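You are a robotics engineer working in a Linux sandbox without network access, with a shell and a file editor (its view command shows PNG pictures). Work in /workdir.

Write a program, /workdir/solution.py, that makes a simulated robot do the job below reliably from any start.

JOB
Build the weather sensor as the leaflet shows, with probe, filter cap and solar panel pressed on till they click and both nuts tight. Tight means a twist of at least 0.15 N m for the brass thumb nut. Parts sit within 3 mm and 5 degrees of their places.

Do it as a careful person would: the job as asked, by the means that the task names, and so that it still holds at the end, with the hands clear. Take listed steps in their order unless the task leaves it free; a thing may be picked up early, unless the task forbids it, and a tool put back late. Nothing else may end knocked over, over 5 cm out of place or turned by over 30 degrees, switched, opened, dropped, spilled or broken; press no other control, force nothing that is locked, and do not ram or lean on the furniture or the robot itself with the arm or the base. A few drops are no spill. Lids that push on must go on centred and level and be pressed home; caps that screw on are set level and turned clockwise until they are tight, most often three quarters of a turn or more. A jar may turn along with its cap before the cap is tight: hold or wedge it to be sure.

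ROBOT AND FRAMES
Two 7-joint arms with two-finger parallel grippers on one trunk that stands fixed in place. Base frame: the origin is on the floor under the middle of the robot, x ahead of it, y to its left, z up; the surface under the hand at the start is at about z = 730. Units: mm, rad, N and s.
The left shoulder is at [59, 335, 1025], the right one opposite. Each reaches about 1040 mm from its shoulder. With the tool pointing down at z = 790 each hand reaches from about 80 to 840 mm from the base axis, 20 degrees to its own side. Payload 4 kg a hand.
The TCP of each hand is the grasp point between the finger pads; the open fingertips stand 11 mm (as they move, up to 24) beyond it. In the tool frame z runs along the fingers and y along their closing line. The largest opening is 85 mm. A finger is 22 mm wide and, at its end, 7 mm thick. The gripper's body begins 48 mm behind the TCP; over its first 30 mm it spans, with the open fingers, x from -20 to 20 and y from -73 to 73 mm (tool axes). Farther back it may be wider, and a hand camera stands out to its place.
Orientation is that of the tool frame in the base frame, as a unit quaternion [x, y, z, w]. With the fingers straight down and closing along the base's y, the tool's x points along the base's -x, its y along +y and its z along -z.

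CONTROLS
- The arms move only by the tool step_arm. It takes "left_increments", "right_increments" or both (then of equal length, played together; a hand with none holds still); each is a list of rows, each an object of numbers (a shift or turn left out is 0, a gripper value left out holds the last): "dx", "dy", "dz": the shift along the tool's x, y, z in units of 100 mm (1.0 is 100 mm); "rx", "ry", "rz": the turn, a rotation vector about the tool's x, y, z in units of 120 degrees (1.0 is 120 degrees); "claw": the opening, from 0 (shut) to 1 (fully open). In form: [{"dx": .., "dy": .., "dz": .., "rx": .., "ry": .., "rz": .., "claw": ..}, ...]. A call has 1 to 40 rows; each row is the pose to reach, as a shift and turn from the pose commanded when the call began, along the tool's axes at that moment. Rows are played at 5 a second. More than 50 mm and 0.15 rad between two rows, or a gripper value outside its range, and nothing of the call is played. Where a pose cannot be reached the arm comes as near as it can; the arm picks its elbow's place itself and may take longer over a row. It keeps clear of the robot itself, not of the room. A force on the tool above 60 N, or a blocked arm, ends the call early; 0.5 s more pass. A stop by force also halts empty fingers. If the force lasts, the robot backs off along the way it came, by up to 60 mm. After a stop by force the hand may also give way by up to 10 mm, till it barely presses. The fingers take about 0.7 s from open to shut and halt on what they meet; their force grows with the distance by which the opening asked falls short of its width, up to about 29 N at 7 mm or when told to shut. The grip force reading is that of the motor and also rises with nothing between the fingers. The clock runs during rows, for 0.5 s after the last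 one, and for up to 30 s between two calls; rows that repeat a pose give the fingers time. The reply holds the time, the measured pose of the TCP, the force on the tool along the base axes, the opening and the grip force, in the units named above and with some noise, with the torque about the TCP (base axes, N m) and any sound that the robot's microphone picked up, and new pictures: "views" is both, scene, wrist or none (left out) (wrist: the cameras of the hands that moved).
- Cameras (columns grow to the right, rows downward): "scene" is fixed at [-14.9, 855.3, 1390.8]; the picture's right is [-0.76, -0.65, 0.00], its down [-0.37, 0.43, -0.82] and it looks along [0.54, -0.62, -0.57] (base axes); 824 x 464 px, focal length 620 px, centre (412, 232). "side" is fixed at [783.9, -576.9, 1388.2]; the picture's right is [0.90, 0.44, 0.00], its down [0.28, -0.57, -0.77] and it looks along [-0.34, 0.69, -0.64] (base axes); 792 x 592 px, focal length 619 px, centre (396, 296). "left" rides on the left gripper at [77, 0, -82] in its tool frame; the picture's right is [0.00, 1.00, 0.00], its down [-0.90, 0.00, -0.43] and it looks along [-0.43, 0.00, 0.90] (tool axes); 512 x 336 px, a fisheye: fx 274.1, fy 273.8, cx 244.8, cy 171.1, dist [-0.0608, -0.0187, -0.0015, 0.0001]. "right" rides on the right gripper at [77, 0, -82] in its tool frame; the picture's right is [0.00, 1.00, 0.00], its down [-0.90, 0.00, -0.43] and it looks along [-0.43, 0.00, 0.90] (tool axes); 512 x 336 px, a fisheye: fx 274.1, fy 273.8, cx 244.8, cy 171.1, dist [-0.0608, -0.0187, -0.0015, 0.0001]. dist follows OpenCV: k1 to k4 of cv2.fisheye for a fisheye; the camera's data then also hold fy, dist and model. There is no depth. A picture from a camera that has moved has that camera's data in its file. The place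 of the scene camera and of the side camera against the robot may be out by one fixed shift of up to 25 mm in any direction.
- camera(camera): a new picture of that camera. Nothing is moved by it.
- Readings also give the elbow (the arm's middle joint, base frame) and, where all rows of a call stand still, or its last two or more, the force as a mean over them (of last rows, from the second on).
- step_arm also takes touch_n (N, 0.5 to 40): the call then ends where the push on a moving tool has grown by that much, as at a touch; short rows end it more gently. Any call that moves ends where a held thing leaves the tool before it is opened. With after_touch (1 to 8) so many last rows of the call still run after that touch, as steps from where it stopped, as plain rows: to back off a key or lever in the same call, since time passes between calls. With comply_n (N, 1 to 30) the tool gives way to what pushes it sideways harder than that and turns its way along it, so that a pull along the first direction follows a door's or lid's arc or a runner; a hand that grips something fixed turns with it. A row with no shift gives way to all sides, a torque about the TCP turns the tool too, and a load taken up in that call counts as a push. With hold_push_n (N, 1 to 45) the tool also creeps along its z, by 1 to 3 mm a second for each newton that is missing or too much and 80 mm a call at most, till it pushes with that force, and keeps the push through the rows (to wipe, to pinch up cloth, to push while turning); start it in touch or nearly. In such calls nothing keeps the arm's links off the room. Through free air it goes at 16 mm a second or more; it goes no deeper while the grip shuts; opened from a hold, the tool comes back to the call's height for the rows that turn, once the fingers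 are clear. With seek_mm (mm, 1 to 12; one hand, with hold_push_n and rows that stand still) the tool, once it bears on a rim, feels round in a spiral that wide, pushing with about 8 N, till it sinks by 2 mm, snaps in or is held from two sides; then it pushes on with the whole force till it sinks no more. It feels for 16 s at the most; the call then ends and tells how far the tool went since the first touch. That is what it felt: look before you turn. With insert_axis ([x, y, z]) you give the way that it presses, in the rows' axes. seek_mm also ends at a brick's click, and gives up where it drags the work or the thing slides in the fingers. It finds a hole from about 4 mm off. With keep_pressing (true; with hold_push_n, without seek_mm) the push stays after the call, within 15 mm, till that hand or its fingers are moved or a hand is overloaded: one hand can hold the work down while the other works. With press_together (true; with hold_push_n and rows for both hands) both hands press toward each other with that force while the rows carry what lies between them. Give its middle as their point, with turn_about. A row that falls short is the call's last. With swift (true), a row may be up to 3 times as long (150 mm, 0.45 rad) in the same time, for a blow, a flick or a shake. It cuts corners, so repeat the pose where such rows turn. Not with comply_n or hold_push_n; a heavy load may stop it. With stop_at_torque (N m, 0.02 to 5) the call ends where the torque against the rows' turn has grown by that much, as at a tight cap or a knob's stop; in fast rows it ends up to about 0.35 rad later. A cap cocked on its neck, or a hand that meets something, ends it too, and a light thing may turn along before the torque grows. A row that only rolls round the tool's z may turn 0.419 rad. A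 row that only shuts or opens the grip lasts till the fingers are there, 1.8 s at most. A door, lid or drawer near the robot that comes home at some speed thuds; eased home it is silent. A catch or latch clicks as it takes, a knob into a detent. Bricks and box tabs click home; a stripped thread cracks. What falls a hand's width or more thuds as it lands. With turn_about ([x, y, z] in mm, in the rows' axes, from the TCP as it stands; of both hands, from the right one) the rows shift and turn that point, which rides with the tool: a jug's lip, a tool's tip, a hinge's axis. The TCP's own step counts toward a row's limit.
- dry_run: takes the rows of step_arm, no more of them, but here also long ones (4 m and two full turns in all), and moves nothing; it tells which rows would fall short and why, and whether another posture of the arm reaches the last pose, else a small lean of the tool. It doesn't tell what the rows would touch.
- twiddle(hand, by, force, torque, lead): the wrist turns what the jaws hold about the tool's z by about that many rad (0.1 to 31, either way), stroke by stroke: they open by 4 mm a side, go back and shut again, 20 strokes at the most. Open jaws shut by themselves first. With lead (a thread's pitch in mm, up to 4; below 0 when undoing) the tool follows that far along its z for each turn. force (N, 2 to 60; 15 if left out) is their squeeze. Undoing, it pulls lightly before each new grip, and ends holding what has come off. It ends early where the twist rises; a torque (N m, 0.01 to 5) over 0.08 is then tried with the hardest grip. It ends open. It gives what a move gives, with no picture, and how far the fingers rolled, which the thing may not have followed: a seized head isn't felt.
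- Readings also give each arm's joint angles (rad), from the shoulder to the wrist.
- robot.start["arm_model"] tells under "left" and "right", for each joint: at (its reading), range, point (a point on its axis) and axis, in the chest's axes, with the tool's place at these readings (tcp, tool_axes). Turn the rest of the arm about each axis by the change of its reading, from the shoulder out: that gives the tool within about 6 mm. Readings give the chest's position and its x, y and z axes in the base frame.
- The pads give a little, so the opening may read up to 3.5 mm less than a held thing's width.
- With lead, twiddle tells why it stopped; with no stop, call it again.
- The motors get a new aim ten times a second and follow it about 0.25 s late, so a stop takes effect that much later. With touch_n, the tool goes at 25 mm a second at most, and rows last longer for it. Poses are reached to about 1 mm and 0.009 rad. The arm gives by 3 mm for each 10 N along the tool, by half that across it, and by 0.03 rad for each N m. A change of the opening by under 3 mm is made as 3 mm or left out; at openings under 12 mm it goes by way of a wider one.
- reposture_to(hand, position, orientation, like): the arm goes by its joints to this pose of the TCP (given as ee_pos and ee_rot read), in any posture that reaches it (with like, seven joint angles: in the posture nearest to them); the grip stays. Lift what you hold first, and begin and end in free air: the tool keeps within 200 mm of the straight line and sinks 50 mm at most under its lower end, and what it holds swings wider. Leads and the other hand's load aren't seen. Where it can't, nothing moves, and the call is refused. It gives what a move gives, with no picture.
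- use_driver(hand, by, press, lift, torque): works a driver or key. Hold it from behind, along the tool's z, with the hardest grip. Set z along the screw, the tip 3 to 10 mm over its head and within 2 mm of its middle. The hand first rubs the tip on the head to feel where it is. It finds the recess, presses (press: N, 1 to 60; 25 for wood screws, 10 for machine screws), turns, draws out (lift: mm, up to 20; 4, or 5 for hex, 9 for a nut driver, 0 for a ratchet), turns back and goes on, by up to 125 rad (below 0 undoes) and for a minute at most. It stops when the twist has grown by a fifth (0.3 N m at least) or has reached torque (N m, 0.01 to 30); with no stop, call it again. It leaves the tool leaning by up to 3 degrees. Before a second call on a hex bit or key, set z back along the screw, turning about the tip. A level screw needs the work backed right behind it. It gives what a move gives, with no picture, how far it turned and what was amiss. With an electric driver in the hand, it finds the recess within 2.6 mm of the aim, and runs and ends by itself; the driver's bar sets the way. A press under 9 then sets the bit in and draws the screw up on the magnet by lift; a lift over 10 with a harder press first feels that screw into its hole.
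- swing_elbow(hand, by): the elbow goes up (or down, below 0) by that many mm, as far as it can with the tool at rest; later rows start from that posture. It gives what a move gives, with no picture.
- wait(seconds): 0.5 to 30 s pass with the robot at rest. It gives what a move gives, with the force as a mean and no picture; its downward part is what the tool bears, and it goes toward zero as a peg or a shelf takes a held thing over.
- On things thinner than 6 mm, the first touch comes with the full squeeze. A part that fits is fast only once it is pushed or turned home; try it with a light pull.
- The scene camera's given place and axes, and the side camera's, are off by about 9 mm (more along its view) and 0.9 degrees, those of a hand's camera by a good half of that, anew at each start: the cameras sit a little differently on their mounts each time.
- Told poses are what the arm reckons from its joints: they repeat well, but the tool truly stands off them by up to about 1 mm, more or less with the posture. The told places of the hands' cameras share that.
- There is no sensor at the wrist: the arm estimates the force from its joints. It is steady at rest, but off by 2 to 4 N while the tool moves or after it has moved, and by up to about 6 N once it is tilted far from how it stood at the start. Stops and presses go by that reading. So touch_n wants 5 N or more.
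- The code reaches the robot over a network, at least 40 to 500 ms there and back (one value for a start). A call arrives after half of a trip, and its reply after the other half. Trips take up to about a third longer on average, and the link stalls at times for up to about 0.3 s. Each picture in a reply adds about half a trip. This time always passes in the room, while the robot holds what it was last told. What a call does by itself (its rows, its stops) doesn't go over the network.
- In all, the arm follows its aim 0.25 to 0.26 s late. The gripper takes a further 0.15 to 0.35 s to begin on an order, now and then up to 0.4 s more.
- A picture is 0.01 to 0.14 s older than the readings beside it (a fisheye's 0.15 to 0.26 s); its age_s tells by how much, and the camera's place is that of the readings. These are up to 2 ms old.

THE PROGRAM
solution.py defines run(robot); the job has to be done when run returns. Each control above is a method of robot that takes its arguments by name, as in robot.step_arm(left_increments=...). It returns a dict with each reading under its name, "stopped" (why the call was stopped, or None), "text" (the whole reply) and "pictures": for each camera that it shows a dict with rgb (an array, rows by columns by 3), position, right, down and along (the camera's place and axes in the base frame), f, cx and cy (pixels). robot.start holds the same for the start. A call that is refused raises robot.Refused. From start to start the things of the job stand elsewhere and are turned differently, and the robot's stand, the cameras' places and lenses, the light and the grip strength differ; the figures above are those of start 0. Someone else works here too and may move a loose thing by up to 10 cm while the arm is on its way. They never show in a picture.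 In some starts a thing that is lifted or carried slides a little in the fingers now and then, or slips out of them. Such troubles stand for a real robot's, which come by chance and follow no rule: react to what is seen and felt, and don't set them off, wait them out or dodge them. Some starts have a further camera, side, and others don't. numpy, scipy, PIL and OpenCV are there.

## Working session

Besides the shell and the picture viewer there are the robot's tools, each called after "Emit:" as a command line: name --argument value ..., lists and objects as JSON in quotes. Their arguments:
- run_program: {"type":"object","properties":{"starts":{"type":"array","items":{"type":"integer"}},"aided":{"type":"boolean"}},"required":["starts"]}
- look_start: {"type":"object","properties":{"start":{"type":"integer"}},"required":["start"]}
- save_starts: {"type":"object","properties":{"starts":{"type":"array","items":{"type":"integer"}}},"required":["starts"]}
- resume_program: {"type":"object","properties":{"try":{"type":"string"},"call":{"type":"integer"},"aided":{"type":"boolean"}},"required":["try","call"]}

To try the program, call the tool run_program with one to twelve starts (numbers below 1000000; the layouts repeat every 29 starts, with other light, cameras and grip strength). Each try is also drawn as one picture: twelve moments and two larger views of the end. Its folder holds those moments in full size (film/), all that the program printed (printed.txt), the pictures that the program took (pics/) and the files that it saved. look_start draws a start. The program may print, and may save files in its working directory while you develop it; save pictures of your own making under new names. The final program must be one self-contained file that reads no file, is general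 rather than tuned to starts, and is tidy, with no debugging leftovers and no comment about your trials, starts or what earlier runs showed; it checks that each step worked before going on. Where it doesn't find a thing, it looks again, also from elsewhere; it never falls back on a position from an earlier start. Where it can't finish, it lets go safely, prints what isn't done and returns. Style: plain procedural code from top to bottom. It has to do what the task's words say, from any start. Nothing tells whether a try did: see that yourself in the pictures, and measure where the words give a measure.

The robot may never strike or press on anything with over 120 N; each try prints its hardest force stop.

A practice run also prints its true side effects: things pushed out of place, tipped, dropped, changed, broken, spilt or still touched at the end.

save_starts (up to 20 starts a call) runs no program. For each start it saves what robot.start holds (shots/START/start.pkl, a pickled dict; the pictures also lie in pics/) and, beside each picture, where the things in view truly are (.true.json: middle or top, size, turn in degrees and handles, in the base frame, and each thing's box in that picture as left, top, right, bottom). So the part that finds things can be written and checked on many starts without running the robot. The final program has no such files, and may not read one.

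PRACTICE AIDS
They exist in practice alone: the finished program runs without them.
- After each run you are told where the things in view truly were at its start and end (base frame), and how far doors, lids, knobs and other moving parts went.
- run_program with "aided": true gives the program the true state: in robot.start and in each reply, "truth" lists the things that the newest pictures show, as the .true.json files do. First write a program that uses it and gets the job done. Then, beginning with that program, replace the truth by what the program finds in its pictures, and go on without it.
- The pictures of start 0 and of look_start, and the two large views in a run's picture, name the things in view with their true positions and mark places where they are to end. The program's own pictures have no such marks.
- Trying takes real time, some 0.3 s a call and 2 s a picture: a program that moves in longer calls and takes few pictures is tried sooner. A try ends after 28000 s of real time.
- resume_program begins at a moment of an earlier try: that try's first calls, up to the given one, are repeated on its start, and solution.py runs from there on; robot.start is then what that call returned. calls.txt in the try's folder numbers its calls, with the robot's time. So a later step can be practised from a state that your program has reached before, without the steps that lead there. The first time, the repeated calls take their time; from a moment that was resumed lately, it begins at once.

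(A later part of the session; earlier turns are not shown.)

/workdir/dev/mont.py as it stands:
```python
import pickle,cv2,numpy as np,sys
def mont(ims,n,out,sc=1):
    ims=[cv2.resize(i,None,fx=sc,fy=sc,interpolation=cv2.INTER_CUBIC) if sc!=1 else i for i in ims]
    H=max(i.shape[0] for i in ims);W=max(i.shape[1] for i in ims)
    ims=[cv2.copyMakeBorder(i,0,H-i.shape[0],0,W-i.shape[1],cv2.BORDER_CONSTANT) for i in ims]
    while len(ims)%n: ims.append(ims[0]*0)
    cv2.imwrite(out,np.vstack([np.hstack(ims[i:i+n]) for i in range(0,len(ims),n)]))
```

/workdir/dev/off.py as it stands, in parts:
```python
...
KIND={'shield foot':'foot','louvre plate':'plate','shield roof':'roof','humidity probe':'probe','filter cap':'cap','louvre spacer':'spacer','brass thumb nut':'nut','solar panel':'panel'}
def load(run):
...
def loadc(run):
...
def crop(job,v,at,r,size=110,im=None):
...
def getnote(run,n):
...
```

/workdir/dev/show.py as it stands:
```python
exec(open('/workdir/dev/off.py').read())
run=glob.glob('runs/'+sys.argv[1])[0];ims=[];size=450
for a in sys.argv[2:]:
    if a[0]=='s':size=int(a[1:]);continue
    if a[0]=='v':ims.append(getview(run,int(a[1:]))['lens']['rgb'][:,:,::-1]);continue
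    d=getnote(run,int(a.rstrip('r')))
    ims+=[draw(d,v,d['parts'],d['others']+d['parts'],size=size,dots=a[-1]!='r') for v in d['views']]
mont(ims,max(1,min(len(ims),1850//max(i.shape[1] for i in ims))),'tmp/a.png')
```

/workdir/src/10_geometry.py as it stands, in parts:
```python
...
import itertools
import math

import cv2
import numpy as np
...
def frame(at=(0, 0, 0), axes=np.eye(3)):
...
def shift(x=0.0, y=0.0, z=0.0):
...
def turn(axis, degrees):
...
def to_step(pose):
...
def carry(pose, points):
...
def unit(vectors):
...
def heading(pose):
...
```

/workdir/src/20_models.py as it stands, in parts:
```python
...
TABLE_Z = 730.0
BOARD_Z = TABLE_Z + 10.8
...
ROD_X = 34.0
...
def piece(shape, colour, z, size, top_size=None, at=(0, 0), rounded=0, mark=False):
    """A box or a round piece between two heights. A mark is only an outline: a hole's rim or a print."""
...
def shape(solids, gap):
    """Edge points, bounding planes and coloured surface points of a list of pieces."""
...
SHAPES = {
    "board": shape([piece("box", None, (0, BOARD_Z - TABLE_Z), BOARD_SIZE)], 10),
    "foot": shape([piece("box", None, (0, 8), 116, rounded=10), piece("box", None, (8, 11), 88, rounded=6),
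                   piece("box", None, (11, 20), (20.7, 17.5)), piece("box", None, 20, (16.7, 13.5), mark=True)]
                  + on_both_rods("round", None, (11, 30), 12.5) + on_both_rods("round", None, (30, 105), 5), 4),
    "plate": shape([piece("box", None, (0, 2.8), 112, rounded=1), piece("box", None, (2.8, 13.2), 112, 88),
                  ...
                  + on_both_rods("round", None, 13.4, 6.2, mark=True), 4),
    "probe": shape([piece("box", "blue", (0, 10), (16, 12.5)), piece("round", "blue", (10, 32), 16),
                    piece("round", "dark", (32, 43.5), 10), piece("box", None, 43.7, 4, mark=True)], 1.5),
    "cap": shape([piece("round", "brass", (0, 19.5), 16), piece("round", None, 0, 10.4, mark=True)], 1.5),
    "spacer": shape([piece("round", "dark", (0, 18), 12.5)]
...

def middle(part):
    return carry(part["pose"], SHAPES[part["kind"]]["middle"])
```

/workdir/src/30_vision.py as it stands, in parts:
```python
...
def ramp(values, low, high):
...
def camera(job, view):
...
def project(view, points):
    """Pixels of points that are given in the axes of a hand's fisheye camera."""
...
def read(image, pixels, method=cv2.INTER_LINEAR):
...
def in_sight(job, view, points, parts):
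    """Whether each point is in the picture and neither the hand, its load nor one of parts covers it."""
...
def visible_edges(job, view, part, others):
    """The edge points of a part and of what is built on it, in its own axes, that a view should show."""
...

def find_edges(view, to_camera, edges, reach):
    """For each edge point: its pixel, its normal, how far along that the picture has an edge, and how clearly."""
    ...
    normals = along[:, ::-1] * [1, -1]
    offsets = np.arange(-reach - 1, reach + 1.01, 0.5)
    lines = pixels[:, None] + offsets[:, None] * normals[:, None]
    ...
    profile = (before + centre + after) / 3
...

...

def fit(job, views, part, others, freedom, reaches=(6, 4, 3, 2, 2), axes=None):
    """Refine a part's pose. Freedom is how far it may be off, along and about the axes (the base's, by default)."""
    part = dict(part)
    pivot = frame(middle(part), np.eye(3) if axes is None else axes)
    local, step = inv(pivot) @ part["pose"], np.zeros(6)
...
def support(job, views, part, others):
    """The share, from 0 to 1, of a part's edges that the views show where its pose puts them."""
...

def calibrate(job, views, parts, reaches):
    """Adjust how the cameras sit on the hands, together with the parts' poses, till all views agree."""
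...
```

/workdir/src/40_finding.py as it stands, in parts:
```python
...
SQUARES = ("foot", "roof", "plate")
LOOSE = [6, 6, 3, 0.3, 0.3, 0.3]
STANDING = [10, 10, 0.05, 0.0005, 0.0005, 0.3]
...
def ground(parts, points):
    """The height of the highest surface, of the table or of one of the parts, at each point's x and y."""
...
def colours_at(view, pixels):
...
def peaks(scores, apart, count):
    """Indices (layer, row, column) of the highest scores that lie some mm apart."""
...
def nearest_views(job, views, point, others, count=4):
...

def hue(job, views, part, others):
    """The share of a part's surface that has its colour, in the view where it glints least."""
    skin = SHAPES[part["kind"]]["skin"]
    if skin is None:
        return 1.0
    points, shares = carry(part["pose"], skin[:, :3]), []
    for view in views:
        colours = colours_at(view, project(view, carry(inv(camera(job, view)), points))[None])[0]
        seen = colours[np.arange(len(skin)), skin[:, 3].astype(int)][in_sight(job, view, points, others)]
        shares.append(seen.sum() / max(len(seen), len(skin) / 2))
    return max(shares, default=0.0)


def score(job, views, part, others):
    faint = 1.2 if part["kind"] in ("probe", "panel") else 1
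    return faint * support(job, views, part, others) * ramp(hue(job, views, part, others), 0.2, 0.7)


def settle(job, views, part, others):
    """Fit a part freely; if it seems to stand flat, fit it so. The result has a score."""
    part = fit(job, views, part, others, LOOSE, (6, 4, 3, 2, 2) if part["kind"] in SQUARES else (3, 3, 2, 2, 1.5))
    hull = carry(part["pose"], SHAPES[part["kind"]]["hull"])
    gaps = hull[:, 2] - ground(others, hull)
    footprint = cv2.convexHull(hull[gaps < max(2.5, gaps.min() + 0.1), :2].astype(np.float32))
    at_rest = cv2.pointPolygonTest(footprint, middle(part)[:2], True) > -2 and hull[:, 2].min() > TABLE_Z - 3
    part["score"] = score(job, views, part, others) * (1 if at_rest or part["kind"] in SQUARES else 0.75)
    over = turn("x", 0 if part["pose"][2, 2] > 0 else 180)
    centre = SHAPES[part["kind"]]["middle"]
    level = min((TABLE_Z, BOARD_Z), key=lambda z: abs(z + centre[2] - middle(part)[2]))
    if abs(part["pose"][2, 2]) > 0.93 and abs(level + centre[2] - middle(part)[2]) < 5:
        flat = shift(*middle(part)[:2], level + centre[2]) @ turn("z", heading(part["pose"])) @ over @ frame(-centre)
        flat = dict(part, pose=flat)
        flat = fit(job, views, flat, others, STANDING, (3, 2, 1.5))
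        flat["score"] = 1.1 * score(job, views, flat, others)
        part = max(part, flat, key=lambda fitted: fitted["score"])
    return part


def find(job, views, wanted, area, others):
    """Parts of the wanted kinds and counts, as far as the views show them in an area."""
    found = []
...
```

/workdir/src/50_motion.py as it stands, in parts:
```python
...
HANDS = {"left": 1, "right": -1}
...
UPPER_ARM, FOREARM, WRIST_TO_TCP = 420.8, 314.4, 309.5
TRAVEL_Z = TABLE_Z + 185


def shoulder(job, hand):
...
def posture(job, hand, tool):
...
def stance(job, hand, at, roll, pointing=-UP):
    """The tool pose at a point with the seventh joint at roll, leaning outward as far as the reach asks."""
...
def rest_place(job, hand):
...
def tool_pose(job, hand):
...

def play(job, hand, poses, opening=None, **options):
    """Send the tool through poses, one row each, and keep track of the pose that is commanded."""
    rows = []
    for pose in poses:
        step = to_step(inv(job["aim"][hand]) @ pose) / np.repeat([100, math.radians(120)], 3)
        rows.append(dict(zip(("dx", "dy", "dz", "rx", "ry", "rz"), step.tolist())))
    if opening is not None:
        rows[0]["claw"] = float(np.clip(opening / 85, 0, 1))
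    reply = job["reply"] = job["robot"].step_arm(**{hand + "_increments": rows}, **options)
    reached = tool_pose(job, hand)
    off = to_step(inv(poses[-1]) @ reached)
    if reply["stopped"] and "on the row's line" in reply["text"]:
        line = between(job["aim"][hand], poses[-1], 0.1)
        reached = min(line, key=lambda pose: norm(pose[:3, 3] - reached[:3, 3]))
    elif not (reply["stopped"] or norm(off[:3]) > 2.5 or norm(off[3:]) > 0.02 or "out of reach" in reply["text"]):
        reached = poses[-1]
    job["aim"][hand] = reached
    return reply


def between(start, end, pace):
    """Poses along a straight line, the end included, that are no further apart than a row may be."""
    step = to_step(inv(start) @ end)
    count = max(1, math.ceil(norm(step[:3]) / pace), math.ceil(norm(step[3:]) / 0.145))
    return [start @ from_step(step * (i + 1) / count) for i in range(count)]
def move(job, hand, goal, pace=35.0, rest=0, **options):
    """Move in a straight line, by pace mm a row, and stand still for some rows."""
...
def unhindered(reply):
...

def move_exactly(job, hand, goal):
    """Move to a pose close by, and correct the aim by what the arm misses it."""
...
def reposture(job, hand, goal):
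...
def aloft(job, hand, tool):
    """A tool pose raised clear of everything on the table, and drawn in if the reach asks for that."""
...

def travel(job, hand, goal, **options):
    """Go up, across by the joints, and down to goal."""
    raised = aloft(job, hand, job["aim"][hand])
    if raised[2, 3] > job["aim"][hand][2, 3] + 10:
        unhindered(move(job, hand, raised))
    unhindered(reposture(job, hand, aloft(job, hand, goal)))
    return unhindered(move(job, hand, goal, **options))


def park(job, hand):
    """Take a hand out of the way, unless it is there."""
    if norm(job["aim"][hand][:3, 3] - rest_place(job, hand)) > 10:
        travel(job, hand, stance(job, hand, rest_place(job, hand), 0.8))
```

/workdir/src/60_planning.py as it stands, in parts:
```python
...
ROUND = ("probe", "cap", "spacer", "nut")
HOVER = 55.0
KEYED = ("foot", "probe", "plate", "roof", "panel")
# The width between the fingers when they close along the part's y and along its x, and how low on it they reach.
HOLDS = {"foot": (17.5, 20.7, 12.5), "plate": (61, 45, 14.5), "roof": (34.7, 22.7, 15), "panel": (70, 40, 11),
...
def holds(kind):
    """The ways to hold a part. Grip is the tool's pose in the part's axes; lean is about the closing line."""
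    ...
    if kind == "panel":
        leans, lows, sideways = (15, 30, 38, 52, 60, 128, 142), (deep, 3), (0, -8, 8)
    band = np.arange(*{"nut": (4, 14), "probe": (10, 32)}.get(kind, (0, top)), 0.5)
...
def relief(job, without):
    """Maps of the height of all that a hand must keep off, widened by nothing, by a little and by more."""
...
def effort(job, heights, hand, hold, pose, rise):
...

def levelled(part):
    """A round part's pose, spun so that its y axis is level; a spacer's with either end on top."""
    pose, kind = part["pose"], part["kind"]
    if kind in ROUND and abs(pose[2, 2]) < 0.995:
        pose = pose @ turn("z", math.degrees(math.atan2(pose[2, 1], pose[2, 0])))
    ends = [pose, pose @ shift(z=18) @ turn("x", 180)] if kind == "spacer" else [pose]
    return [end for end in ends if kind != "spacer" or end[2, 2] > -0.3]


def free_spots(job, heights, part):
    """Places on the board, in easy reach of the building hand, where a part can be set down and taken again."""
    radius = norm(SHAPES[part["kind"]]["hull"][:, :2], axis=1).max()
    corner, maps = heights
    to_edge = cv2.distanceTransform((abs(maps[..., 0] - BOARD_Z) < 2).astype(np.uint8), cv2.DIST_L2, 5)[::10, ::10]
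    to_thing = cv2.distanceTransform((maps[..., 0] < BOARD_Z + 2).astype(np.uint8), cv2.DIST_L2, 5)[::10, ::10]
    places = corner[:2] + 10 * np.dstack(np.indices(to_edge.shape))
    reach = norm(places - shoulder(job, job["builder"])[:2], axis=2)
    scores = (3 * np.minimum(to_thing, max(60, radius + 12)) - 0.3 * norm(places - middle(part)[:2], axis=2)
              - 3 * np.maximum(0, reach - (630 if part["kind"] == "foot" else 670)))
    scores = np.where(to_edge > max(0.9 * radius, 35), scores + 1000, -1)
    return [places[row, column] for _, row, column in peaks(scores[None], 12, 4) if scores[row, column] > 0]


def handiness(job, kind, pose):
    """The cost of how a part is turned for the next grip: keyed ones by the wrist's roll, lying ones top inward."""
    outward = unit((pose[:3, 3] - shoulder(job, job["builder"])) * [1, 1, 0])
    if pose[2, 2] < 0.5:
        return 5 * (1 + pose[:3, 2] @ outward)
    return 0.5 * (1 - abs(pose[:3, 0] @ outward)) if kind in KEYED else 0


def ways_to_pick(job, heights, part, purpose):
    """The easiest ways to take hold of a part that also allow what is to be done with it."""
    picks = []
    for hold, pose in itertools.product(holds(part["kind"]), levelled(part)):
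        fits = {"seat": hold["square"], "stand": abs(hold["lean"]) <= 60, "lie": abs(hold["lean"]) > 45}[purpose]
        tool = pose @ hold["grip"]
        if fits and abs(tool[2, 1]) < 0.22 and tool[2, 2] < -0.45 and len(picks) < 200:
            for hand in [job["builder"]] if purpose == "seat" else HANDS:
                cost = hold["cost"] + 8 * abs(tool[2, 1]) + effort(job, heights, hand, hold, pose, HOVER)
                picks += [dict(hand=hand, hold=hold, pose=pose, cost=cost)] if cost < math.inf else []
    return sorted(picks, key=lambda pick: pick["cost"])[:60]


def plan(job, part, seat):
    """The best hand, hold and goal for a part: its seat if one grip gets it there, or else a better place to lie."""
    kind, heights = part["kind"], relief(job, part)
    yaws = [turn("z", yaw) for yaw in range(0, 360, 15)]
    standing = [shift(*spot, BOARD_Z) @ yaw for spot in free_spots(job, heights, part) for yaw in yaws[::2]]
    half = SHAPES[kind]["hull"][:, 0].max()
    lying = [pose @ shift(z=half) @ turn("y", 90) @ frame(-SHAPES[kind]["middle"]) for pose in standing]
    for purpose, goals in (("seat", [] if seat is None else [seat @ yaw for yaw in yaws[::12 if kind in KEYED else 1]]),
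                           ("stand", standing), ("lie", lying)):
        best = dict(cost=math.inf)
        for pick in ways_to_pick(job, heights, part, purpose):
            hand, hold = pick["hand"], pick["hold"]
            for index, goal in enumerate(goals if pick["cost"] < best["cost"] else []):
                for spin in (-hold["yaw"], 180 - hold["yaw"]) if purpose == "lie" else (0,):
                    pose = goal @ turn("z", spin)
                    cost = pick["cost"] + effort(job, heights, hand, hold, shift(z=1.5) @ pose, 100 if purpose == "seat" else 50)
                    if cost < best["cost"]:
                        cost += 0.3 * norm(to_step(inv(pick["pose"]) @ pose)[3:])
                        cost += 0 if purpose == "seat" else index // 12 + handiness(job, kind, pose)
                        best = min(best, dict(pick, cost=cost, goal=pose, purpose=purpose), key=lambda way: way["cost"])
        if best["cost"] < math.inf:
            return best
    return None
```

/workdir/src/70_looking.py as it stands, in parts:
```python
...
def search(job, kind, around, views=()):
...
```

View /workdir/tmp/a.png

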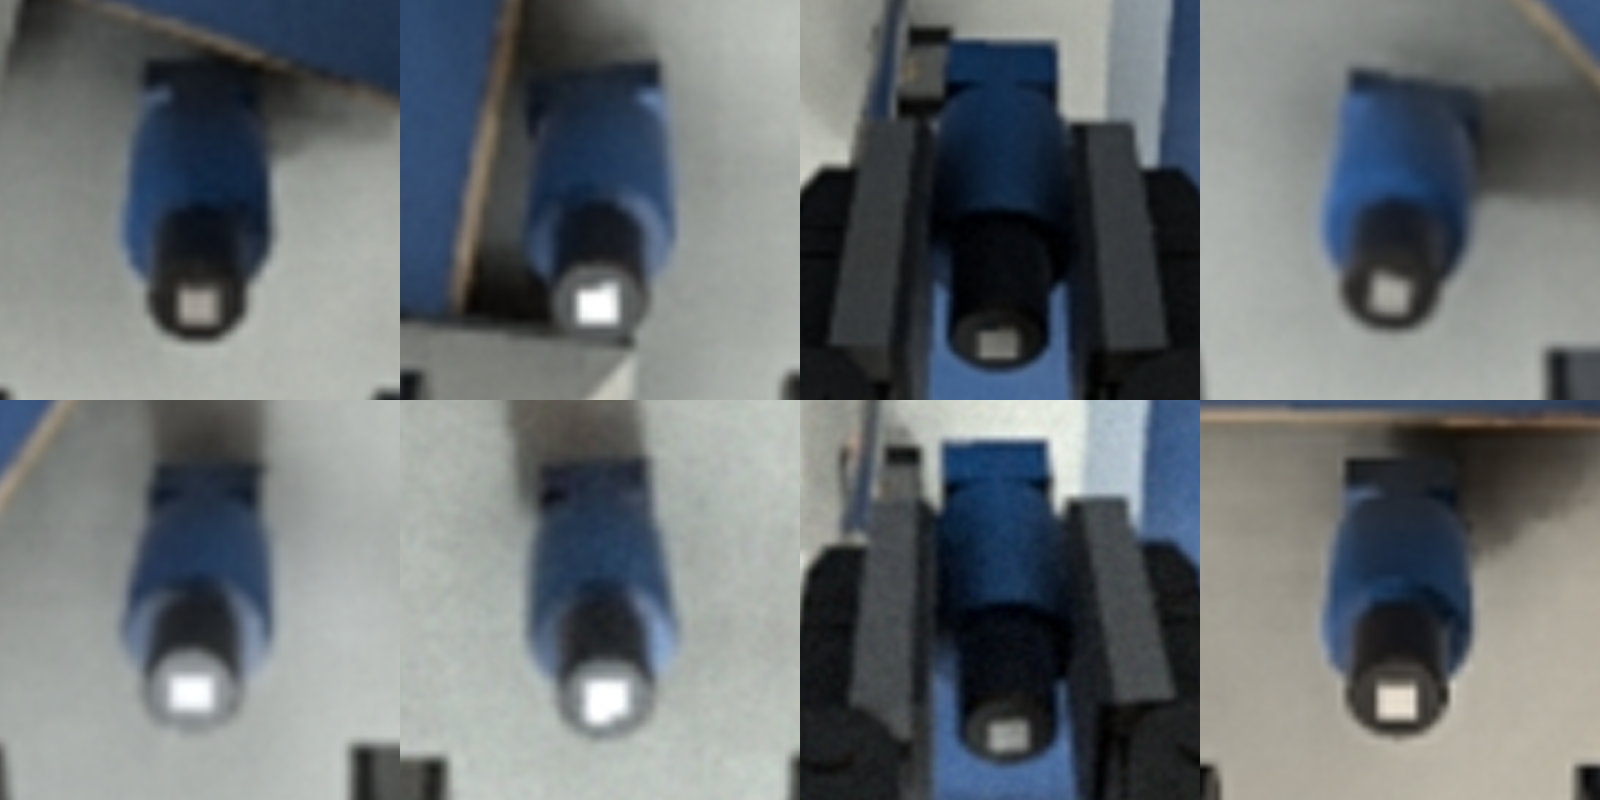

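```bash
cd /workdir && cat > dev/t21.py <<'E'
exec(open('/workdir/dev/off.py').read())
import json
def tyaw(s):
    return [t for t in json.load(open('shots/%d/pics/000_scene.true.json'%s))['things'] if t['name']=='humidity probe'][0]['yaw']
D=[]
for s,ns in ((2,(1,2,3,4,5)),(4,(1,2)),(17,(1,)),(24,(1,2,3,4))):
    for n in ns:
        d=getnote('runs/008_start%d'%s,n);p=d['parts'][0]
        p['pose']=frame(p['pose'][:3,3])@turn('z',tyaw(s));D.append(d)
def mk(P):
    SHAPES['probe']=shape([piece("box", "blue", (0, P[2]), (P[0], P[1])), piece("round", "blue", (P[2], P[4]), P[3]),
                    piece("round", "dark", (P[4], P[6]), P[5]), piece("box", None, P[6]+.2, P[7], mark=True)], 1.5)
def ev(P):
    mk(P);r=[]
    for d in D:
        p=fit(d,d['views'],d['parts'][0],d['others'],[10,10,.05,.0005,.0005,.005],(3,2,1.5));r.append(support(d,d['views'],p,d['others']))
    return np.mean(r)
P=np.array([16,12.5,10,16,32,10,43.5,4.]);b=ev(P);print(b)
for it,st in enumerate((.5,.5,.25)):
    for i in range(8):
        for sg in (1,-1):
            while 1:
                Q=P.copy();Q[i]+=sg*st*(2 if i in(2,4) else 1);e=ev(Q)
                if e>b:P,b=Q,e
                else:break
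    print(P,b)
mk(P)
for d in D:
    p=fit(d,d['views'],d['parts'][0],d['others'],[10,10,.05,.0005,.0005,.005],(3,2,1.5))
    print([ '%d'%(100*support(d,d['views'],dict(p,pose=p['pose']@turn('z',y)),d['others'])) for y in range(-90,90,10)])
E
time python dev/t21.py
```

```text
0.4843285329646014
[16.  13.  10.  15.5 32.   9.5 44.   3.5] 0.532568238350691
[15.5 13.   9.  15.5 31.   9.  44.5  3.5] 0.5484763743454245
[15.5  13.   10.   15.5  31.    9.   44.5   3.75] 0.552680765472326
['47', '44', '38', '36', '36', '36', '38', '44', '46', '50', '43', '41', '37', '36', '37', '38', '42', '52']
['43', '44', '39', '36', '36', '37', '37', '44', '49', '54', '44', '39', '37', '36', '38', '41', '45', '49']
['47', '44', '38', '37', '37', '37', '39', '45', '45', '52', '44', '42', '37', '37', '37', '38', '41', '53']
['43', '46', '41', '38', '36', '36', '36', '41', '46', '56', '44', '40', '37', '37', '36', '40', '41', '47']
['46', '47', '39', '37', '36', '36', '39', '44', '46', '54', '46', '42', '38', '36', '36', '38', '42', '52']
['38', '42', '40', '36', '33', '33', '34', '36', '41', '53', '43', '37', '35', '35', '33', '34', '37', '41']
['48', '46', '39', '35', '34', '35', '38', '42', '43', '57', '47', '40', '36', '34', '34', '36', '43', '54']
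['45', '53', '41', '37', '34', '34', '34', '41', '43', '56', '45', '45', '38', '35', '35', '35', '38', '48']
['51', '48', '41', '39', '39', '38', '42', '48', '50', '56', '47', '45', '40', '38', '40', '40', '43', '57']
['42', '45', '38', '36', '35', '36', '37', '43', '47', '57', '44', '39', '36', '35', '36', '41', '43', '49']
['50', '46', '39', '38', '38', '38', '41', '47', '49', '56', '47', '43', '39', '38', '38', '39', '44', '56']
['43', '45', '42', '38', '37', '37', '38', '45', '49', '57', '45', '40', '37', '36', '38', '43', '45', '50']
real	0m8.969s
user	0m8.784s
sys	0m0.104s
```

```bash
cd /workdir && grep -h -m1 " grip " runs/007_start{2,4}/log.txt; cat > dev/t22.py <<'E'
exec(open('/workdir/dev/t21.py').read().split('P=np.array')[0])
mk([16,13,10,15.7,31.5,9.6,44,3.8])
H=[getnote('runs/'+r,n) for r,n in (('008_start2',6),('008_start4',3),('008_start17',2),('007_start2',2),('007_start4',2))]
def sharp(job,views,part,others):
    t=[]
    for view in views:
        e=visible_edges(job,view,part,others);e=e[(e[:,2]<9.9)|(e[:,2]>44.1)]
        tc=inv(camera(job,view))@part['pose'];px=project(view,carry(tc,e[:,:3]));al=unit(project(view,carry(tc,e[:,:3]+.1*e[:,3:]))-px);n=al[:,::-1]*[1,-1]
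        g=lambda d:norm(read(view['soft'],(px+.5*d)[None],cv2.INTER_CUBIC)-read(view['soft'],(px-.5*d)[None],cv2.INTER_CUBIC),axis=2)[0]
        t.extend(g(n)-g(al))
    return np.mean(t)
for d in D+H:
    p=fit(d,d['views'],d['parts'][0],d['others'],[10,10,.05,.0005,.0005,.005],(3,2,1.5))
    print(' '.join([ '%2d'%(sharp(d,d['views'],dict(p,pose=p['pose']@turn('z',y)),d['others'])) for y in range(-45,135,5)]))
for d in H:
    p=fit(d,d['views'],d['parts'][0],d['others'],[10,10,.05,.0005,.0005,.005],(3,2,1.5))
    print(' '.join([ '%2d'%(100*support(d,d['views'],dict(p,pose=p['pose']@turn('z',y)),d['others'])) for y in range(-45,135,5)]))
E
time python dev/t22.py
```

```text
  grip 0.29 [-0.42  0.16  0.05 -0.18  0.78  1.93] n2
  grip 0.40 [-0.41  0.16  0.06 -0.13  0.85 -1.41] n3
 2  3  5  7 11 15 14 18 24 26 21 17 20 13  7  4  2  1  0  1  2  4  6 11 17 22 23 21 23 16 10  7  5  3  3  3
 7  9 11 13 16 21 28 38 40 39 30 20 16 12  9  7  5  5  7  9 13 17 23 30 38 42 32 26 25 22 18 15 11  8  6  6
 2  3  4  7 11 15 18 18 23 27 22 17 20 14  8  4  1  2  2  3  3  5  7 11 17 22 23 19 21 16 11  7  5  4  3  2
10  8  7  8  9 13 19 27 33 35 32 26 22 19 16 14 12 10 10  8  9 11 14 19 27 32 26 23 26 26 24 21 17 14 12 11
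 2  2  4  7 12 17 17 23 31 36 29 22 25 17 10  6  3  1  1  1  2  4  7 12 19 24 28 26 28 22 15 10  8  6  4  3
 4  5  6  7  7  9 12 17 25 31 32 20 14 10  8  8  7  6  5  5  6  8 10 13 15 14 11 12 17 20 21 17 12 10  7  5
 4  5  7 11 14 15 14 21 33 39 33 28 22 15 11  8  5  5  5  5  6  8 12 18 24 28 22 27 25 24 19 13  8  6  4  4
 3  3  4  6 10 15 20 21 30 39 36 25 20 22 17 12  8  6  4  4  4  5  7 10 17 23 25 23 31 33 29 20 12  9  6  5
 5  5  7 12 16 21 22 29 39 52 42 32 29 21 14  9  6  4  3  2  3  7 11 16 27 38 40 40 36 29 21 16 12  9  6  5
 3  5  6  8 11 17 22 31 40 41 30 21 15 10  7  5  2  2  4  6  8 13 18 25 33 36 26 23 25 23 18 13  9  7  4  2
 4  5  9 13 18 22 22 29 44 52 42 33 30 21 14  9  6  2  1  2  4  7 11 17 29 40 42 42 36 27 20 15 11  8  5  3
 4  5  7  8 11 17 23 31 37 39 28 19 15 12  9  7  6  5  4  6 10 14 16 24 33 34 24 23 22 20 18 15 11  8  5  4
 0  0  0  1  2  4  6 12 27 43 30 17 13 10  7  3  2  1  0  0  0  1  3  7 11 13 10 12 20 32 27 13  8  4  1  0
 0  0  1  1  4  7 11 19 33 51 39 22 17 14  9  6  4  2  1  1  2  3  5 10 15 18 15 14 19 34 35 16 10  4  3  1
 3  2  4  5  9 11 18 27 52 71 47 28 24 17 10  5  3  2  2  2  5  5  9 15 31 33 21 28 35 46 41 22 14  9  5  3
 3  1  0  0  1 11 19  7 28 23 21 20 20 15 14 11  7  5  3  2  0  0  0  0  1 14 29 22 30 30 19 17 16 10  7  4
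 1  3  5  6  9 14 19 25 32 39 32 17 10  8 13  8  4  2  1  2  4  4  7 11 18 22 21 22 21 30 25 15  8  4  3  2
27 27 27 28 28 29 29 31 36 48 40 33 32 31 30 29 29 29 29 28 29 29 30 32 33 36 31 31 33 37 38 34 32 30 29 27
21 21 21 22 22 23 24 27 31 41 35 29 26 26 24 22 22 21 21 21 22 22 23 25 27 27 27 27 27 30 32 27 25 23 22 22
27 27 27 28 29 31 32 35 41 51 41 33 34 32 30 28 28 27 27 27 28 29 30 32 37 35 32 34 37 39 40 34 32 29 28 28
24 22 23 23 23 26 29 26 33 31 32 36 39 34 30 28 26 25 24 23 24 22 22 22 24 29 36 34 37 36 32 31 32 30 27 25
34 35 35 36 38 41 44 48 52 58 51 42 42 40 42 37 35 34 34 34 35 36 37 40 43 45 45 47 46 51 47 39 36 35 35 34
real	0m3.542s
user	0m3.168s
sys	0m0.153s
```

```bash
cd /workdir && grep -h REFUSED runs/*/log.txt | head -3; grep -h "entered\|sought\|placed" runs/008_start4/log.txt | cut -c1-80 | paste -sd' ' | sed 's/  */ /g'; cat dev/t10.py; cat > dev/t23.py <<'E'
exec(open('/workdir/dev/off.py').read())
ims=[]
for s,kind in ((30,'cap'),(49,'cap'),(50,'cap'),(49,'nut'),(0,'panel'),(37,'panel')):
    run=glob.glob('runs/00[56]_start%d'%s)[0];job,views,st=loadc(run)
    for t in st['truth']:
        if KIND.get(t['name'])==kind and t['tilt']>20:
            at=np.array(t['centre'],float);print(s,t)
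            ims+=([crop(job,v,at,20 if kind!='panel' else 70,220) for v in nearest_views(job,views,at,[],6)]+[np.zeros((220,220,3),np.uint8)]*6)[:6]
mont(ims,6,'tmp/a.png')
E
python dev/t23.py
```

```text
 entered 7.3 of 9 placed 0.42 [-0.33 1.07 -0.36 1. 0.58 0. ] n8 entered 5.7 of 12 placed 0.71 [-0.18 0.12 -0.11 -0.59 -0.32 0. ] n15 entered 69.9 of 76.00000000000004 placed 0.77 [-0.23 -0.49 0.78 -0.11 -0.01 0. ] n21 entered 68.2 of 74.0 placed 0.60 [-0.4 -0.69 1.17 0.28 0.3 -0. ] n28 entered 67.7 of 74.0 placed 0.57 [ 0.4 0.25 0.21 -0.01 0.09 0. ] n35 entered 49.6 of 56.00000000000004 sought 2.9 placed 0.71 [ 0.97 0. 1.38 0.01 0.22 -0.32] n41 entered 52.4 of 54.000000000000114 sought -0.2 placed 0.13 [ 0.04 -0.11 -1.72 0.01 0.02 0. ] n48 entered 47.5 of 54.0 placed 0.62 [ 0.18 -0.14 0.32 0.05 0.11 0. ] n55 entered 30.2 of 36.00000000000004 placed 0.79 [0.22 0.26 1.45 0.11 0.13 0.94] n61 entered 28.1 of 34.0 placed 0.55 [ 0.14 -0.14 1.26 -0.01 0.31 0. ] n68 entered 27.9 of 34.0 placed 0.56 [ 0.26 -0.23 0.17 0.04 -0.13 -0. ] n75 entered 11.2 of 16.000000000000046 sought 8.7 placed 0.68 [2.06 0.33 1.88 0.58 0.23 0.13] n81 entered 8.0 of 14.0 placed 0.48 [-0.35 -0.83 -0.58 0.21 0.24 -0. ] n88 entered 14.7 of 14.0 placed 0.11 [-0.59 -0.01 -2.19 0. -0.16 -0. ] n96
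exec(open('/workdir/dev/off.py').read())
def scene(job): return [job['board']]+job['parts']
for run in sorted(glob.glob('runs/00[56]_*'))[int(sys.argv[1])::2]:
    job,views,st=loadc(run);job['start']=st;job['builder']='left';print(run,end=' ')
    for p in job['parts']:
        if p['pose'][2,2]>.997 and p['kind']!='plate':p['pose']=shift(*p['pose'][:2,3],BOARD_Z if p['pose'][2,3]>735 else TABLE_Z)@turn('z',heading(p['pose']))
    F=job['parts'][0]['pose'];t=time.time()
    for p in job['parts'][1:]:
        seat=F@dict(probe=shift(z=11),cap=shift(z=43),plate=shift(z=18.8),spacer=shift(34,0,32),roof=shift(z=78.6),nut=shift(34,0,92),panel=shift(z=92))[p['kind']]
        w=plan(job,p,seat)
        tl=angle(p['pose'][:3,2],UP)
        if w is None:print('[%s t%.0f NONE %s]'%(p['kind'],tl,middle(p).round()),end=' ')
        elif w['purpose']!='seat' or w['cost']>5:print('[%s t%.0f %s %s L%d c%.1f]'%(p['kind'],tl,w['hand'][0],w['purpose'],w['hold']['lean'],w['cost']),end=' ')
    print('%.0fs'%(time.time()-t))
30 {'name': 'filter cap', 'centre': [486.0, 109.0, 738.0], 'size': [16.0, 16.0, 21.0], 'yaw': -88.0, 'tilt': 90, 'foot_top_z': [728.0, 747.0]}
49 {'name': 'filter cap', 'centre': [448.0, -204.0, 738.0], 'size': [16.0, 16.0, 21.0], 'yaw': -91.0, 'tilt': 90, 'foot_top_z': [727.0, 749.0]}
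50 {'name': 'filter cap', 'centre': [443.0, -180.0, 738.0], 'size': [16.0, 16.0, 21.0], 'yaw': 93.0, 'tilt': 90, 'foot_top_z': [727.0, 749.0]}
49 {'name': 'brass thumb nut', 'centre': [426.0, 34.0, 737.0], 'size': [23.0, 22.0, 14.0], 'yaw': -84.0, 'tilt': 180, 'foot_top_z': [730.0, 744.0]}
0 {'name': 'solar panel', 'centre': [805.0, -133.0, 744.0], 'size': [40.0, 70.0, 22.0], 'yaw': -40.0, 'tilt': 51, 'foot_top_z': [721.0, 766.0]}
37 {'name': 'solar panel', 'centre': [797.0, -188.0, 747.0], 'size': [40.0, 70.0, 22.0], 'yaw': 123.0, 'tilt': 25, 'foot_top_z': [720.0, 774.0]}
```

View /workdir/tmp/a.png

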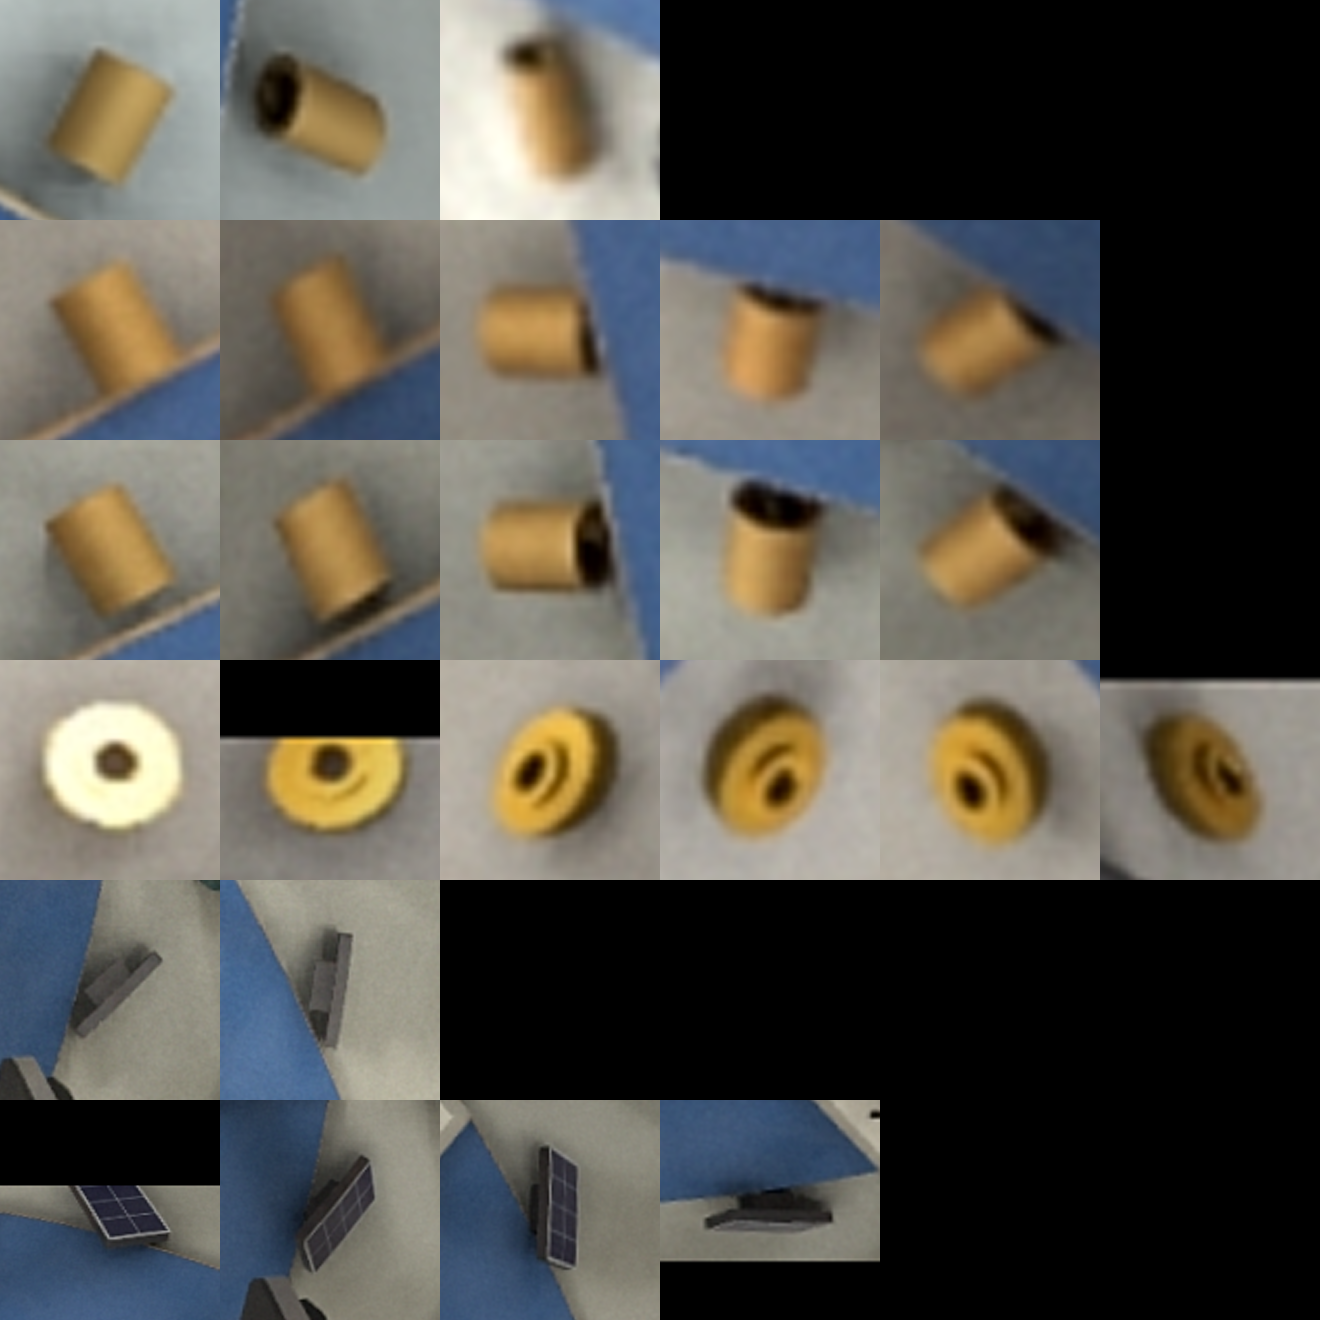

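```bash
cd /workdir && cp -r src tmp/src_v1 && python - <<'E'
def sub(p,a,b):
    s=open(p).read();assert s.count(a)==1,(p,a,s.count(a));open(p,'w').write(s.replace(a,b))
def between(p,a,b,new):
    s=open(p).read();i=s.index(a);j=s.index(b,i) if b else len(s);open(p,'w').write(s[:i]+new+s[j:])
p='src/20_models.py'
between(p,'    "probe": shape(','    "cap": shape(','''    "probe": shape([piece("box", "blue", (0, 10), (16, 13)), piece("round", "blue", (10, 31.5), 15.7),
                    piece("round", "dark", (31.5, 44), 9.6), piece("box", None, 44.2, 3.8, mark=True)], 1.5),
''')
sub(p,'''def middle(part):
    return carry(part["pose"], SHAPES[part["kind"]]["middle"])
''','''def middle(part):
    return carry(part["pose"], SHAPES[part["kind"]]["middle"])


def turned_over(part):
    return dict(part, pose=part["pose"] @ frame(2 * SHAPES[part["kind"]]["middle"]) @ turn("x", 180))
''')
p='src/30_vision.py'
between(p,'def find_edges(','    offsets = np.arange(-reach','''def edge_pixels(view, to_camera, edges):
    """For each edge point: its pixel, and the edge's direction and normal in the picture."""
    pixels = project(view, carry(to_camera, edges[:, :3]))
    along = unit(project(view, carry(to_camera, edges[:, :3] + 0.1 * edges[:, 3:])) - pixels)
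    return pixels, along, along[:, ::-1] * [1, -1]


def find_edges(view, to_camera, edges, reach):
    """For each edge point: its pixel, its normal, how far along that the picture has an edge, and how clearly."""
    pixels, along, normals = edge_pixels(view, to_camera, edges)
''')
sub(p,'def calibrate(job','''def best_fit(job, views, part, others, freedom, offsets, axes=np.eye(3)):
    """The best of the fits that begin at some offsets (along and about the axes) from a part's pose, with a score."""
    pivot, tries = frame(middle(part), axes), []
    for offset in offsets:
        guess = dict(part, pose=pivot @ offset @ inv(pivot) @ part["pose"])
        fitted = fit(job, views, guess, others, freedom, (4, 3, 2, 2), axes)
        tries.append(dict(fitted, score=support(job, views, fitted, others)))
    return max(tries, key=lambda tried: tried["score"])


def plug_contrast(job, views, probe, others):
    """How strongly the views show those edges of the probe that tell how it is turned."""
    steps = [0.0]
    for view in views:
        edges = visible_edges(job, view, probe, others)
        edges = edges[(edges[:, 2] < 9.9) | (edges[:, 2] > 44.1)]
        if len(edges):
            pixels, along, normals = edge_pixels(view, inv(camera(job, view)) @ probe["pose"], edges)
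            sides = read(view["soft"], pixels + np.array([normals, along, -normals, -along]) / 2, cv2.INTER_CUBIC)
            steps.extend(np.subtract(*norm(sides[:2] - sides[2:], axis=2)))
    return np.mean(steps)


def best_spin(job, views, probe, others, freedom, axes=np.eye(3)):
    """The probe, spun about its axis so that its plug matches the views."""
    tries = [fit(job, views, dict(probe, pose=probe["pose"] @ turn("z", spin)), others, freedom, (3, 2, 1.5), axes)
             for spin in range(-84, 96, 12)]
    return max(tries, key=lambda tried: plug_contrast(job, views, tried, others))


def calibrate(job''')
sub(p,'reaches=(6, 4, 3, 2, 2), axes=None):','reaches=(6, 4, 3, 2, 2), axes=np.eye(3)):')
sub(p,'np.eye(3) if axes is None else axes','axes')
p='src/40_finding.py'
between(p,'def hue(','def find(job','''def hue(job, views, part, others):
    """The share of a part's surface that has its colour, in the view where it glints least."""
    skin = SHAPES[part["kind"]]["skin"]
    if skin is None:
        return 1.0
    points, shares = carry(part["pose"], skin[:, :3]), []
    for view in views:
        colours = colours_at(view, project(view, carry(inv(camera(job, view)), points))[None])[0]
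        seen = colours[np.arange(len(skin)), skin[:, 3].astype(int)][in_sight(job, view, points, others)]
        shares.append(seen.sum() / max(len(seen), len(skin) / 2))
    return max(shares, default=0.0)


def score(job, views, part, others):
    faint = 1.2 if part["kind"] in ("probe", "panel") else 1
    return faint * support(job, views, part, others) * ramp(hue(job, views, part, others), 0.2, 0.7)


def dark_end_open(job, views, cap, others):
    """The cap as it is, or turned over, whichever has the dark end as the open one."""
    vote = 0
    for view, (end, sign) in itertools.product(views, ((cap, 1), (turned_over(cap), -1))):
        points = carry(end["pose"], [(x, y, -0.3) for x in (-3.5, 0, 3.5) for y in (-3.5, 0, 3.5)])
        facing = max(0, -0.2 - end["pose"][:3, 2] @ unit(camera(job, view)[:3, 3] - points[4]))
        dark, _, brass = colours_at(view, project(view, carry(inv(camera(job, view)), points))[None])[0].T
        vote += sign * facing * (2 * dark - brass)[in_sight(job, view, points, others)].sum()
    return cap if vote >= 0 else turned_over(cap)


def settle(job, views, part, others):
    """Fit a part freely; if it seems to stand flat, fit it so. The result has a score."""
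    part = fit(job, views, part, others, LOOSE, (6, 4, 3, 2, 2) if part["kind"] in SQUARES else (3, 3, 2, 2, 1.5))
    if part["kind"] == "cap":
        part = dark_end_open(job, views, part, others)
    hull = carry(part["pose"], SHAPES[part["kind"]]["hull"])
    gaps = hull[:, 2] - ground(others, hull)
    footprint = cv2.convexHull(hull[gaps < max(2.5, gaps.min() + 0.1), :2].astype(np.float32))
    at_rest = cv2.pointPolygonTest(footprint, middle(part)[:2], True) > -2 and hull[:, 2].min() > TABLE_Z - 3
    part["score"] = score(job, views, part, others) * (1 if at_rest or part["kind"] in SQUARES else 0.75)
    over = turn("x", 0 if part["pose"][2, 2] > 0 else 180)
    centre = SHAPES[part["kind"]]["middle"]
    level = min((TABLE_Z, BOARD_Z, ground(others, middle(part))), key=lambda z: abs(z + centre[2] - middle(part)[2]))
    if abs(part["pose"][2, 2]) > 0.93 and abs(level + centre[2] - middle(part)[2]) < 5:
        flat = shift(*middle(part)[:2], level + centre[2]) @ turn("z", heading(part["pose"])) @ over @ frame(-centre)
        flat = fit(job, views, dict(part, pose=flat), others, STANDING, (3, 2, 1.5))
        flat["score"] = 1.1 * score(job, views, flat, others)
        part = max(part, flat, key=lambda fitted: fitted["score"])
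    return part


''')
sub(p,'''def find(job, views, wanted, area, others):
    """Parts of the wanted kinds and counts, as far as the views show them in an area."""''','''def find(job, views, wanted, area, others):
    """Parts of the wanted kinds and counts, as far as the views show them in a level area."""''')

p='src/50_motion.py'
between(p,'def play(','def between(','''def play(job, hand, poses, opening=None, **options):
    """Send the tool through poses, one row each; keep track of the pose that is commanded, and of clicks."""
    rows = []
    for pose in poses:
        step = to_step(inv(job["aim"][hand]) @ pose) / np.repeat([100, math.radians(120)], 3)
        rows.append(dict(zip(("dx", "dy", "dz", "rx", "ry", "rz"), step.tolist())))
    if opening is not None:
        rows[0]["claw"] = float(np.clip(opening / 85, 0, 1))
    reply = job["reply"] = job["robot"].step_arm(**{hand + "_increments": rows}, **options)
    job["clicked"] |= bool(re.search(r"heard:.*(snap|click)", reply["text"]))
    reached = tool_pose(job, hand)
    off = to_step(inv(poses[-1]) @ reached)
    if reply["stopped"] and "on the row's line" in reply["text"]:
        line = between(job["aim"][hand], poses[-1], 0.1)
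        reached = min(line, key=lambda pose: norm(pose[:3, 3] - reached[:3, 3]))
    elif "hold_push_n" in options and not reply["stopped"]:
        reached = reached @ shift(z=GIVE * reply[hand + "_force"][2])
    elif not (reply["stopped"] or norm(off[:3]) > 2.5 or norm(off[3:]) > 0.02 or "out of reach" in reply["text"]):
        reached = poses[-1]
    job["aim"][hand] = reached
    return reply


''')
sub(p,'TRAVEL_Z = TABLE_Z + 185\n','TRAVEL_Z = TABLE_Z + 185\nGIVE = 0.3\n')
sub('src/10_geometry.py','import math\n','import math\nimport re\n')
sub(p,'''def move_exactly(''','''def rise(job, hand, by, **options):
    return unhindered(move(job, hand, shift(z=by) @ job["aim"][hand], pace=20, **options))


def lower(job, hand, goal, heights, force):
    """Go straight down through some heights over goal till the tool touches; tell whether it did."""
    reply = play(job, hand, [shift(z=height) @ goal for height in heights], touch_n=force)
    if reply["stopped"] and "as much as was asked" in reply["text"]:
        return True
    unhindered(reply)
    return False


def move_exactly(''')
between(p,'def travel(','def park(','''def travel(job, hand, goal, **options):
    """Go up, across by the joints, and down to goal."""
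    raised, over_goal = aloft(job, hand, job["aim"][hand]), aloft(job, hand, goal)
    if raised[2, 3] > job["aim"][hand][2, 3] + 10:
        unhindered(move(job, hand, raised))
    try:
        unhindered(reposture(job, hand, over_goal))
    except job["robot"].Refused:
        halfway = (raised[:3, 3] + over_goal[:3, 3] + rest_place(job, hand)) / 3
        unhindered(reposture(job, hand, stance(job, hand, halfway, posture(job, hand, goal)[6] / 2)))
        unhindered(reposture(job, hand, over_goal))
    return unhindered(move(job, hand, goal, **options))


''')

p='src/60_planning.py'
sub(p,'(15, 30, 38, 52, 60, 128, 142), (deep, 3), (0, -8, 8)','(15, 30, 38, 52, 60, 70, 80, 90, 120), (deep, 3), (0, -8, 8)')
between(p,'def levelled(','def free_spots(','''def levelled(part):
    """A round part's pose, spun so that its y axis is level; a spacer's with either end on top."""
    pose, kind = part["pose"], part["kind"]
    if kind in ROUND and abs(pose[2, 2]) < 0.995:
        pose = pose @ turn("z", math.degrees(math.atan2(pose[2, 1], pose[2, 0])))
    ends = [pose, turned_over(dict(part, pose=pose))["pose"]] if kind == "spacer" else [pose]
    return [end for end in ends if kind != "spacer" or end[2, 2] > -0.3]


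''')
between(p,'def free_spots(','def handiness(','''def free_spots(job, heights, part):
    """Places on the board, in easy reach of the building hand, where a part can be set down and taken again."""
    radius = norm(SHAPES[part["kind"]]["hull"][:, :2], axis=1).max()
    corner, maps = heights
    to_edge = cv2.distanceTransform((abs(maps[..., 0] - BOARD_Z) < 2).astype(np.uint8), cv2.DIST_L2, 5)[::5, ::5]
    to_thing = cv2.distanceTransform((maps[..., 0] < BOARD_Z + 2).astype(np.uint8), cv2.DIST_L2, 5)[::5, ::5]
    places = corner[:2] + 5 * np.dstack(np.indices(to_edge.shape))
    reach = norm(places - shoulder(job, job["builder"])[:2], axis=2)
    way = norm(places - middle(part)[:2], axis=2)
    if part["kind"] == "foot":
        scores = -way - 3 * np.maximum(0, reach + ROD_X - ROD_REACH + 5)
    else:
        to_foot = norm(places - middle(job["foot"])[:2], axis=2)
        scores = 3 * np.minimum(to_thing, max(60, radius + 12)) + np.minimum(to_foot, 190)
        scores -= 0.3 * way + 3 * np.maximum(0, reach - 670)
    scores = np.where(to_edge > max(0.9 * radius, 35), scores + 1000, -1)
    return [places[row, column] for _, row, column in peaks(scores[None], 24, 4) if scores[row, column] > 0]


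''')
sub(p,'HOVER = 55.0\n','HOVER = 55.0\nROD_REACH = 688.0\n')
between(p,'def ways_to_pick(',None,'''def ways_to_pick(job, heights, part, purpose):
    """The easiest ways to take hold of a part that also allow what is to be done with it. Mishaps shuffle them."""
    picks, chance = [], np.random.default_rng(job["mishaps"])
    for hold, pose in itertools.product(holds(part["kind"]), levelled(part)):
        fits = {"seat": hold["square"], "stand": abs(hold["lean"]) <= 60, "lie": abs(hold["lean"]) > 45}[purpose]
        tool = pose @ hold["grip"]
        if fits and abs(tool[2, 1]) < 0.22 + 0.05 * job["mishaps"] and tool[2, 2] < -0.45 and len(picks) < 200:
            for hand in [job["builder"]] if purpose == "seat" else HANDS:
                cost = hold["cost"] + 8 * abs(tool[2, 1]) + effort(job, heights, hand, hold, pose, HOVER)
                cost += max(0, job["mishaps"] - 1) * chance.random()
                picks += [dict(hand=hand, hold=hold, pose=pose, cost=cost)] if cost < math.inf else []
    return sorted(picks, key=lambda pick: pick["cost"])[:60]


def plan(job, part, seat, given=None):
    """The best hand, hold and goal for a part: its seat if one grip gets it there, or else a better place to lie."""
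    kind, heights = part["kind"], relief(job, part)
    yaws = [turn("z", yaw) for yaw in range(0, 360, 15)]
    turns = [turn("z", heading(part["pose"]))] if kind == "foot" else yaws[::2]
    standing = [shift(*spot, BOARD_Z) @ yaw for spot in free_spots(job, heights, part) for yaw in turns]
    tipped = turn("y", 51 if kind == "panel" else 90) @ frame(-SHAPES[kind]["middle"])
    lying = [pose @ shift(z=-carry(tipped, SHAPES[kind]["hull"])[:, 2].min()) @ tipped for pose in standing]
    seated = [] if seat is None else [seat @ yaw for yaw in yaws[::12 if kind in KEYED else 1]]
    for purpose, goals in (("seat", seated), ("stand", standing), ("lie", lying)):
        best = dict(cost=math.inf)
        for pick in goals and ([dict(given, cost=0)] if given else ways_to_pick(job, heights, part, purpose)):
            hand, hold = pick["hand"], pick["hold"]
            for index, goal in enumerate(goals if pick["cost"] < best["cost"] else []):
                for spin in (-hold["yaw"], 180 - hold["yaw"]) if purpose == "lie" else (0,):
                    pose, above = goal @ turn("z", spin), 100 if purpose == "seat" else 50
                    cost = pick["cost"] + effort(job, heights, hand, hold, shift(z=1.5) @ pose, above)
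                    if cost < best["cost"]:
                        cost += 0.3 * norm(to_step(inv(pick["pose"]) @ pose)[3:])
                        cost += 0 if purpose == "seat" else index // len(turns) + handiness(job, kind, pose)
                        best = min(best, dict(pick, cost=cost, goal=pose, purpose=purpose), key=lambda w: w["cost"])
        if best["cost"] < math.inf:
            return dict(best, kind=kind)
    return None


''')
E
python dev/show.py 008_start4 48 48r 47 41 8 8r s300
```

```text
(no output)
```

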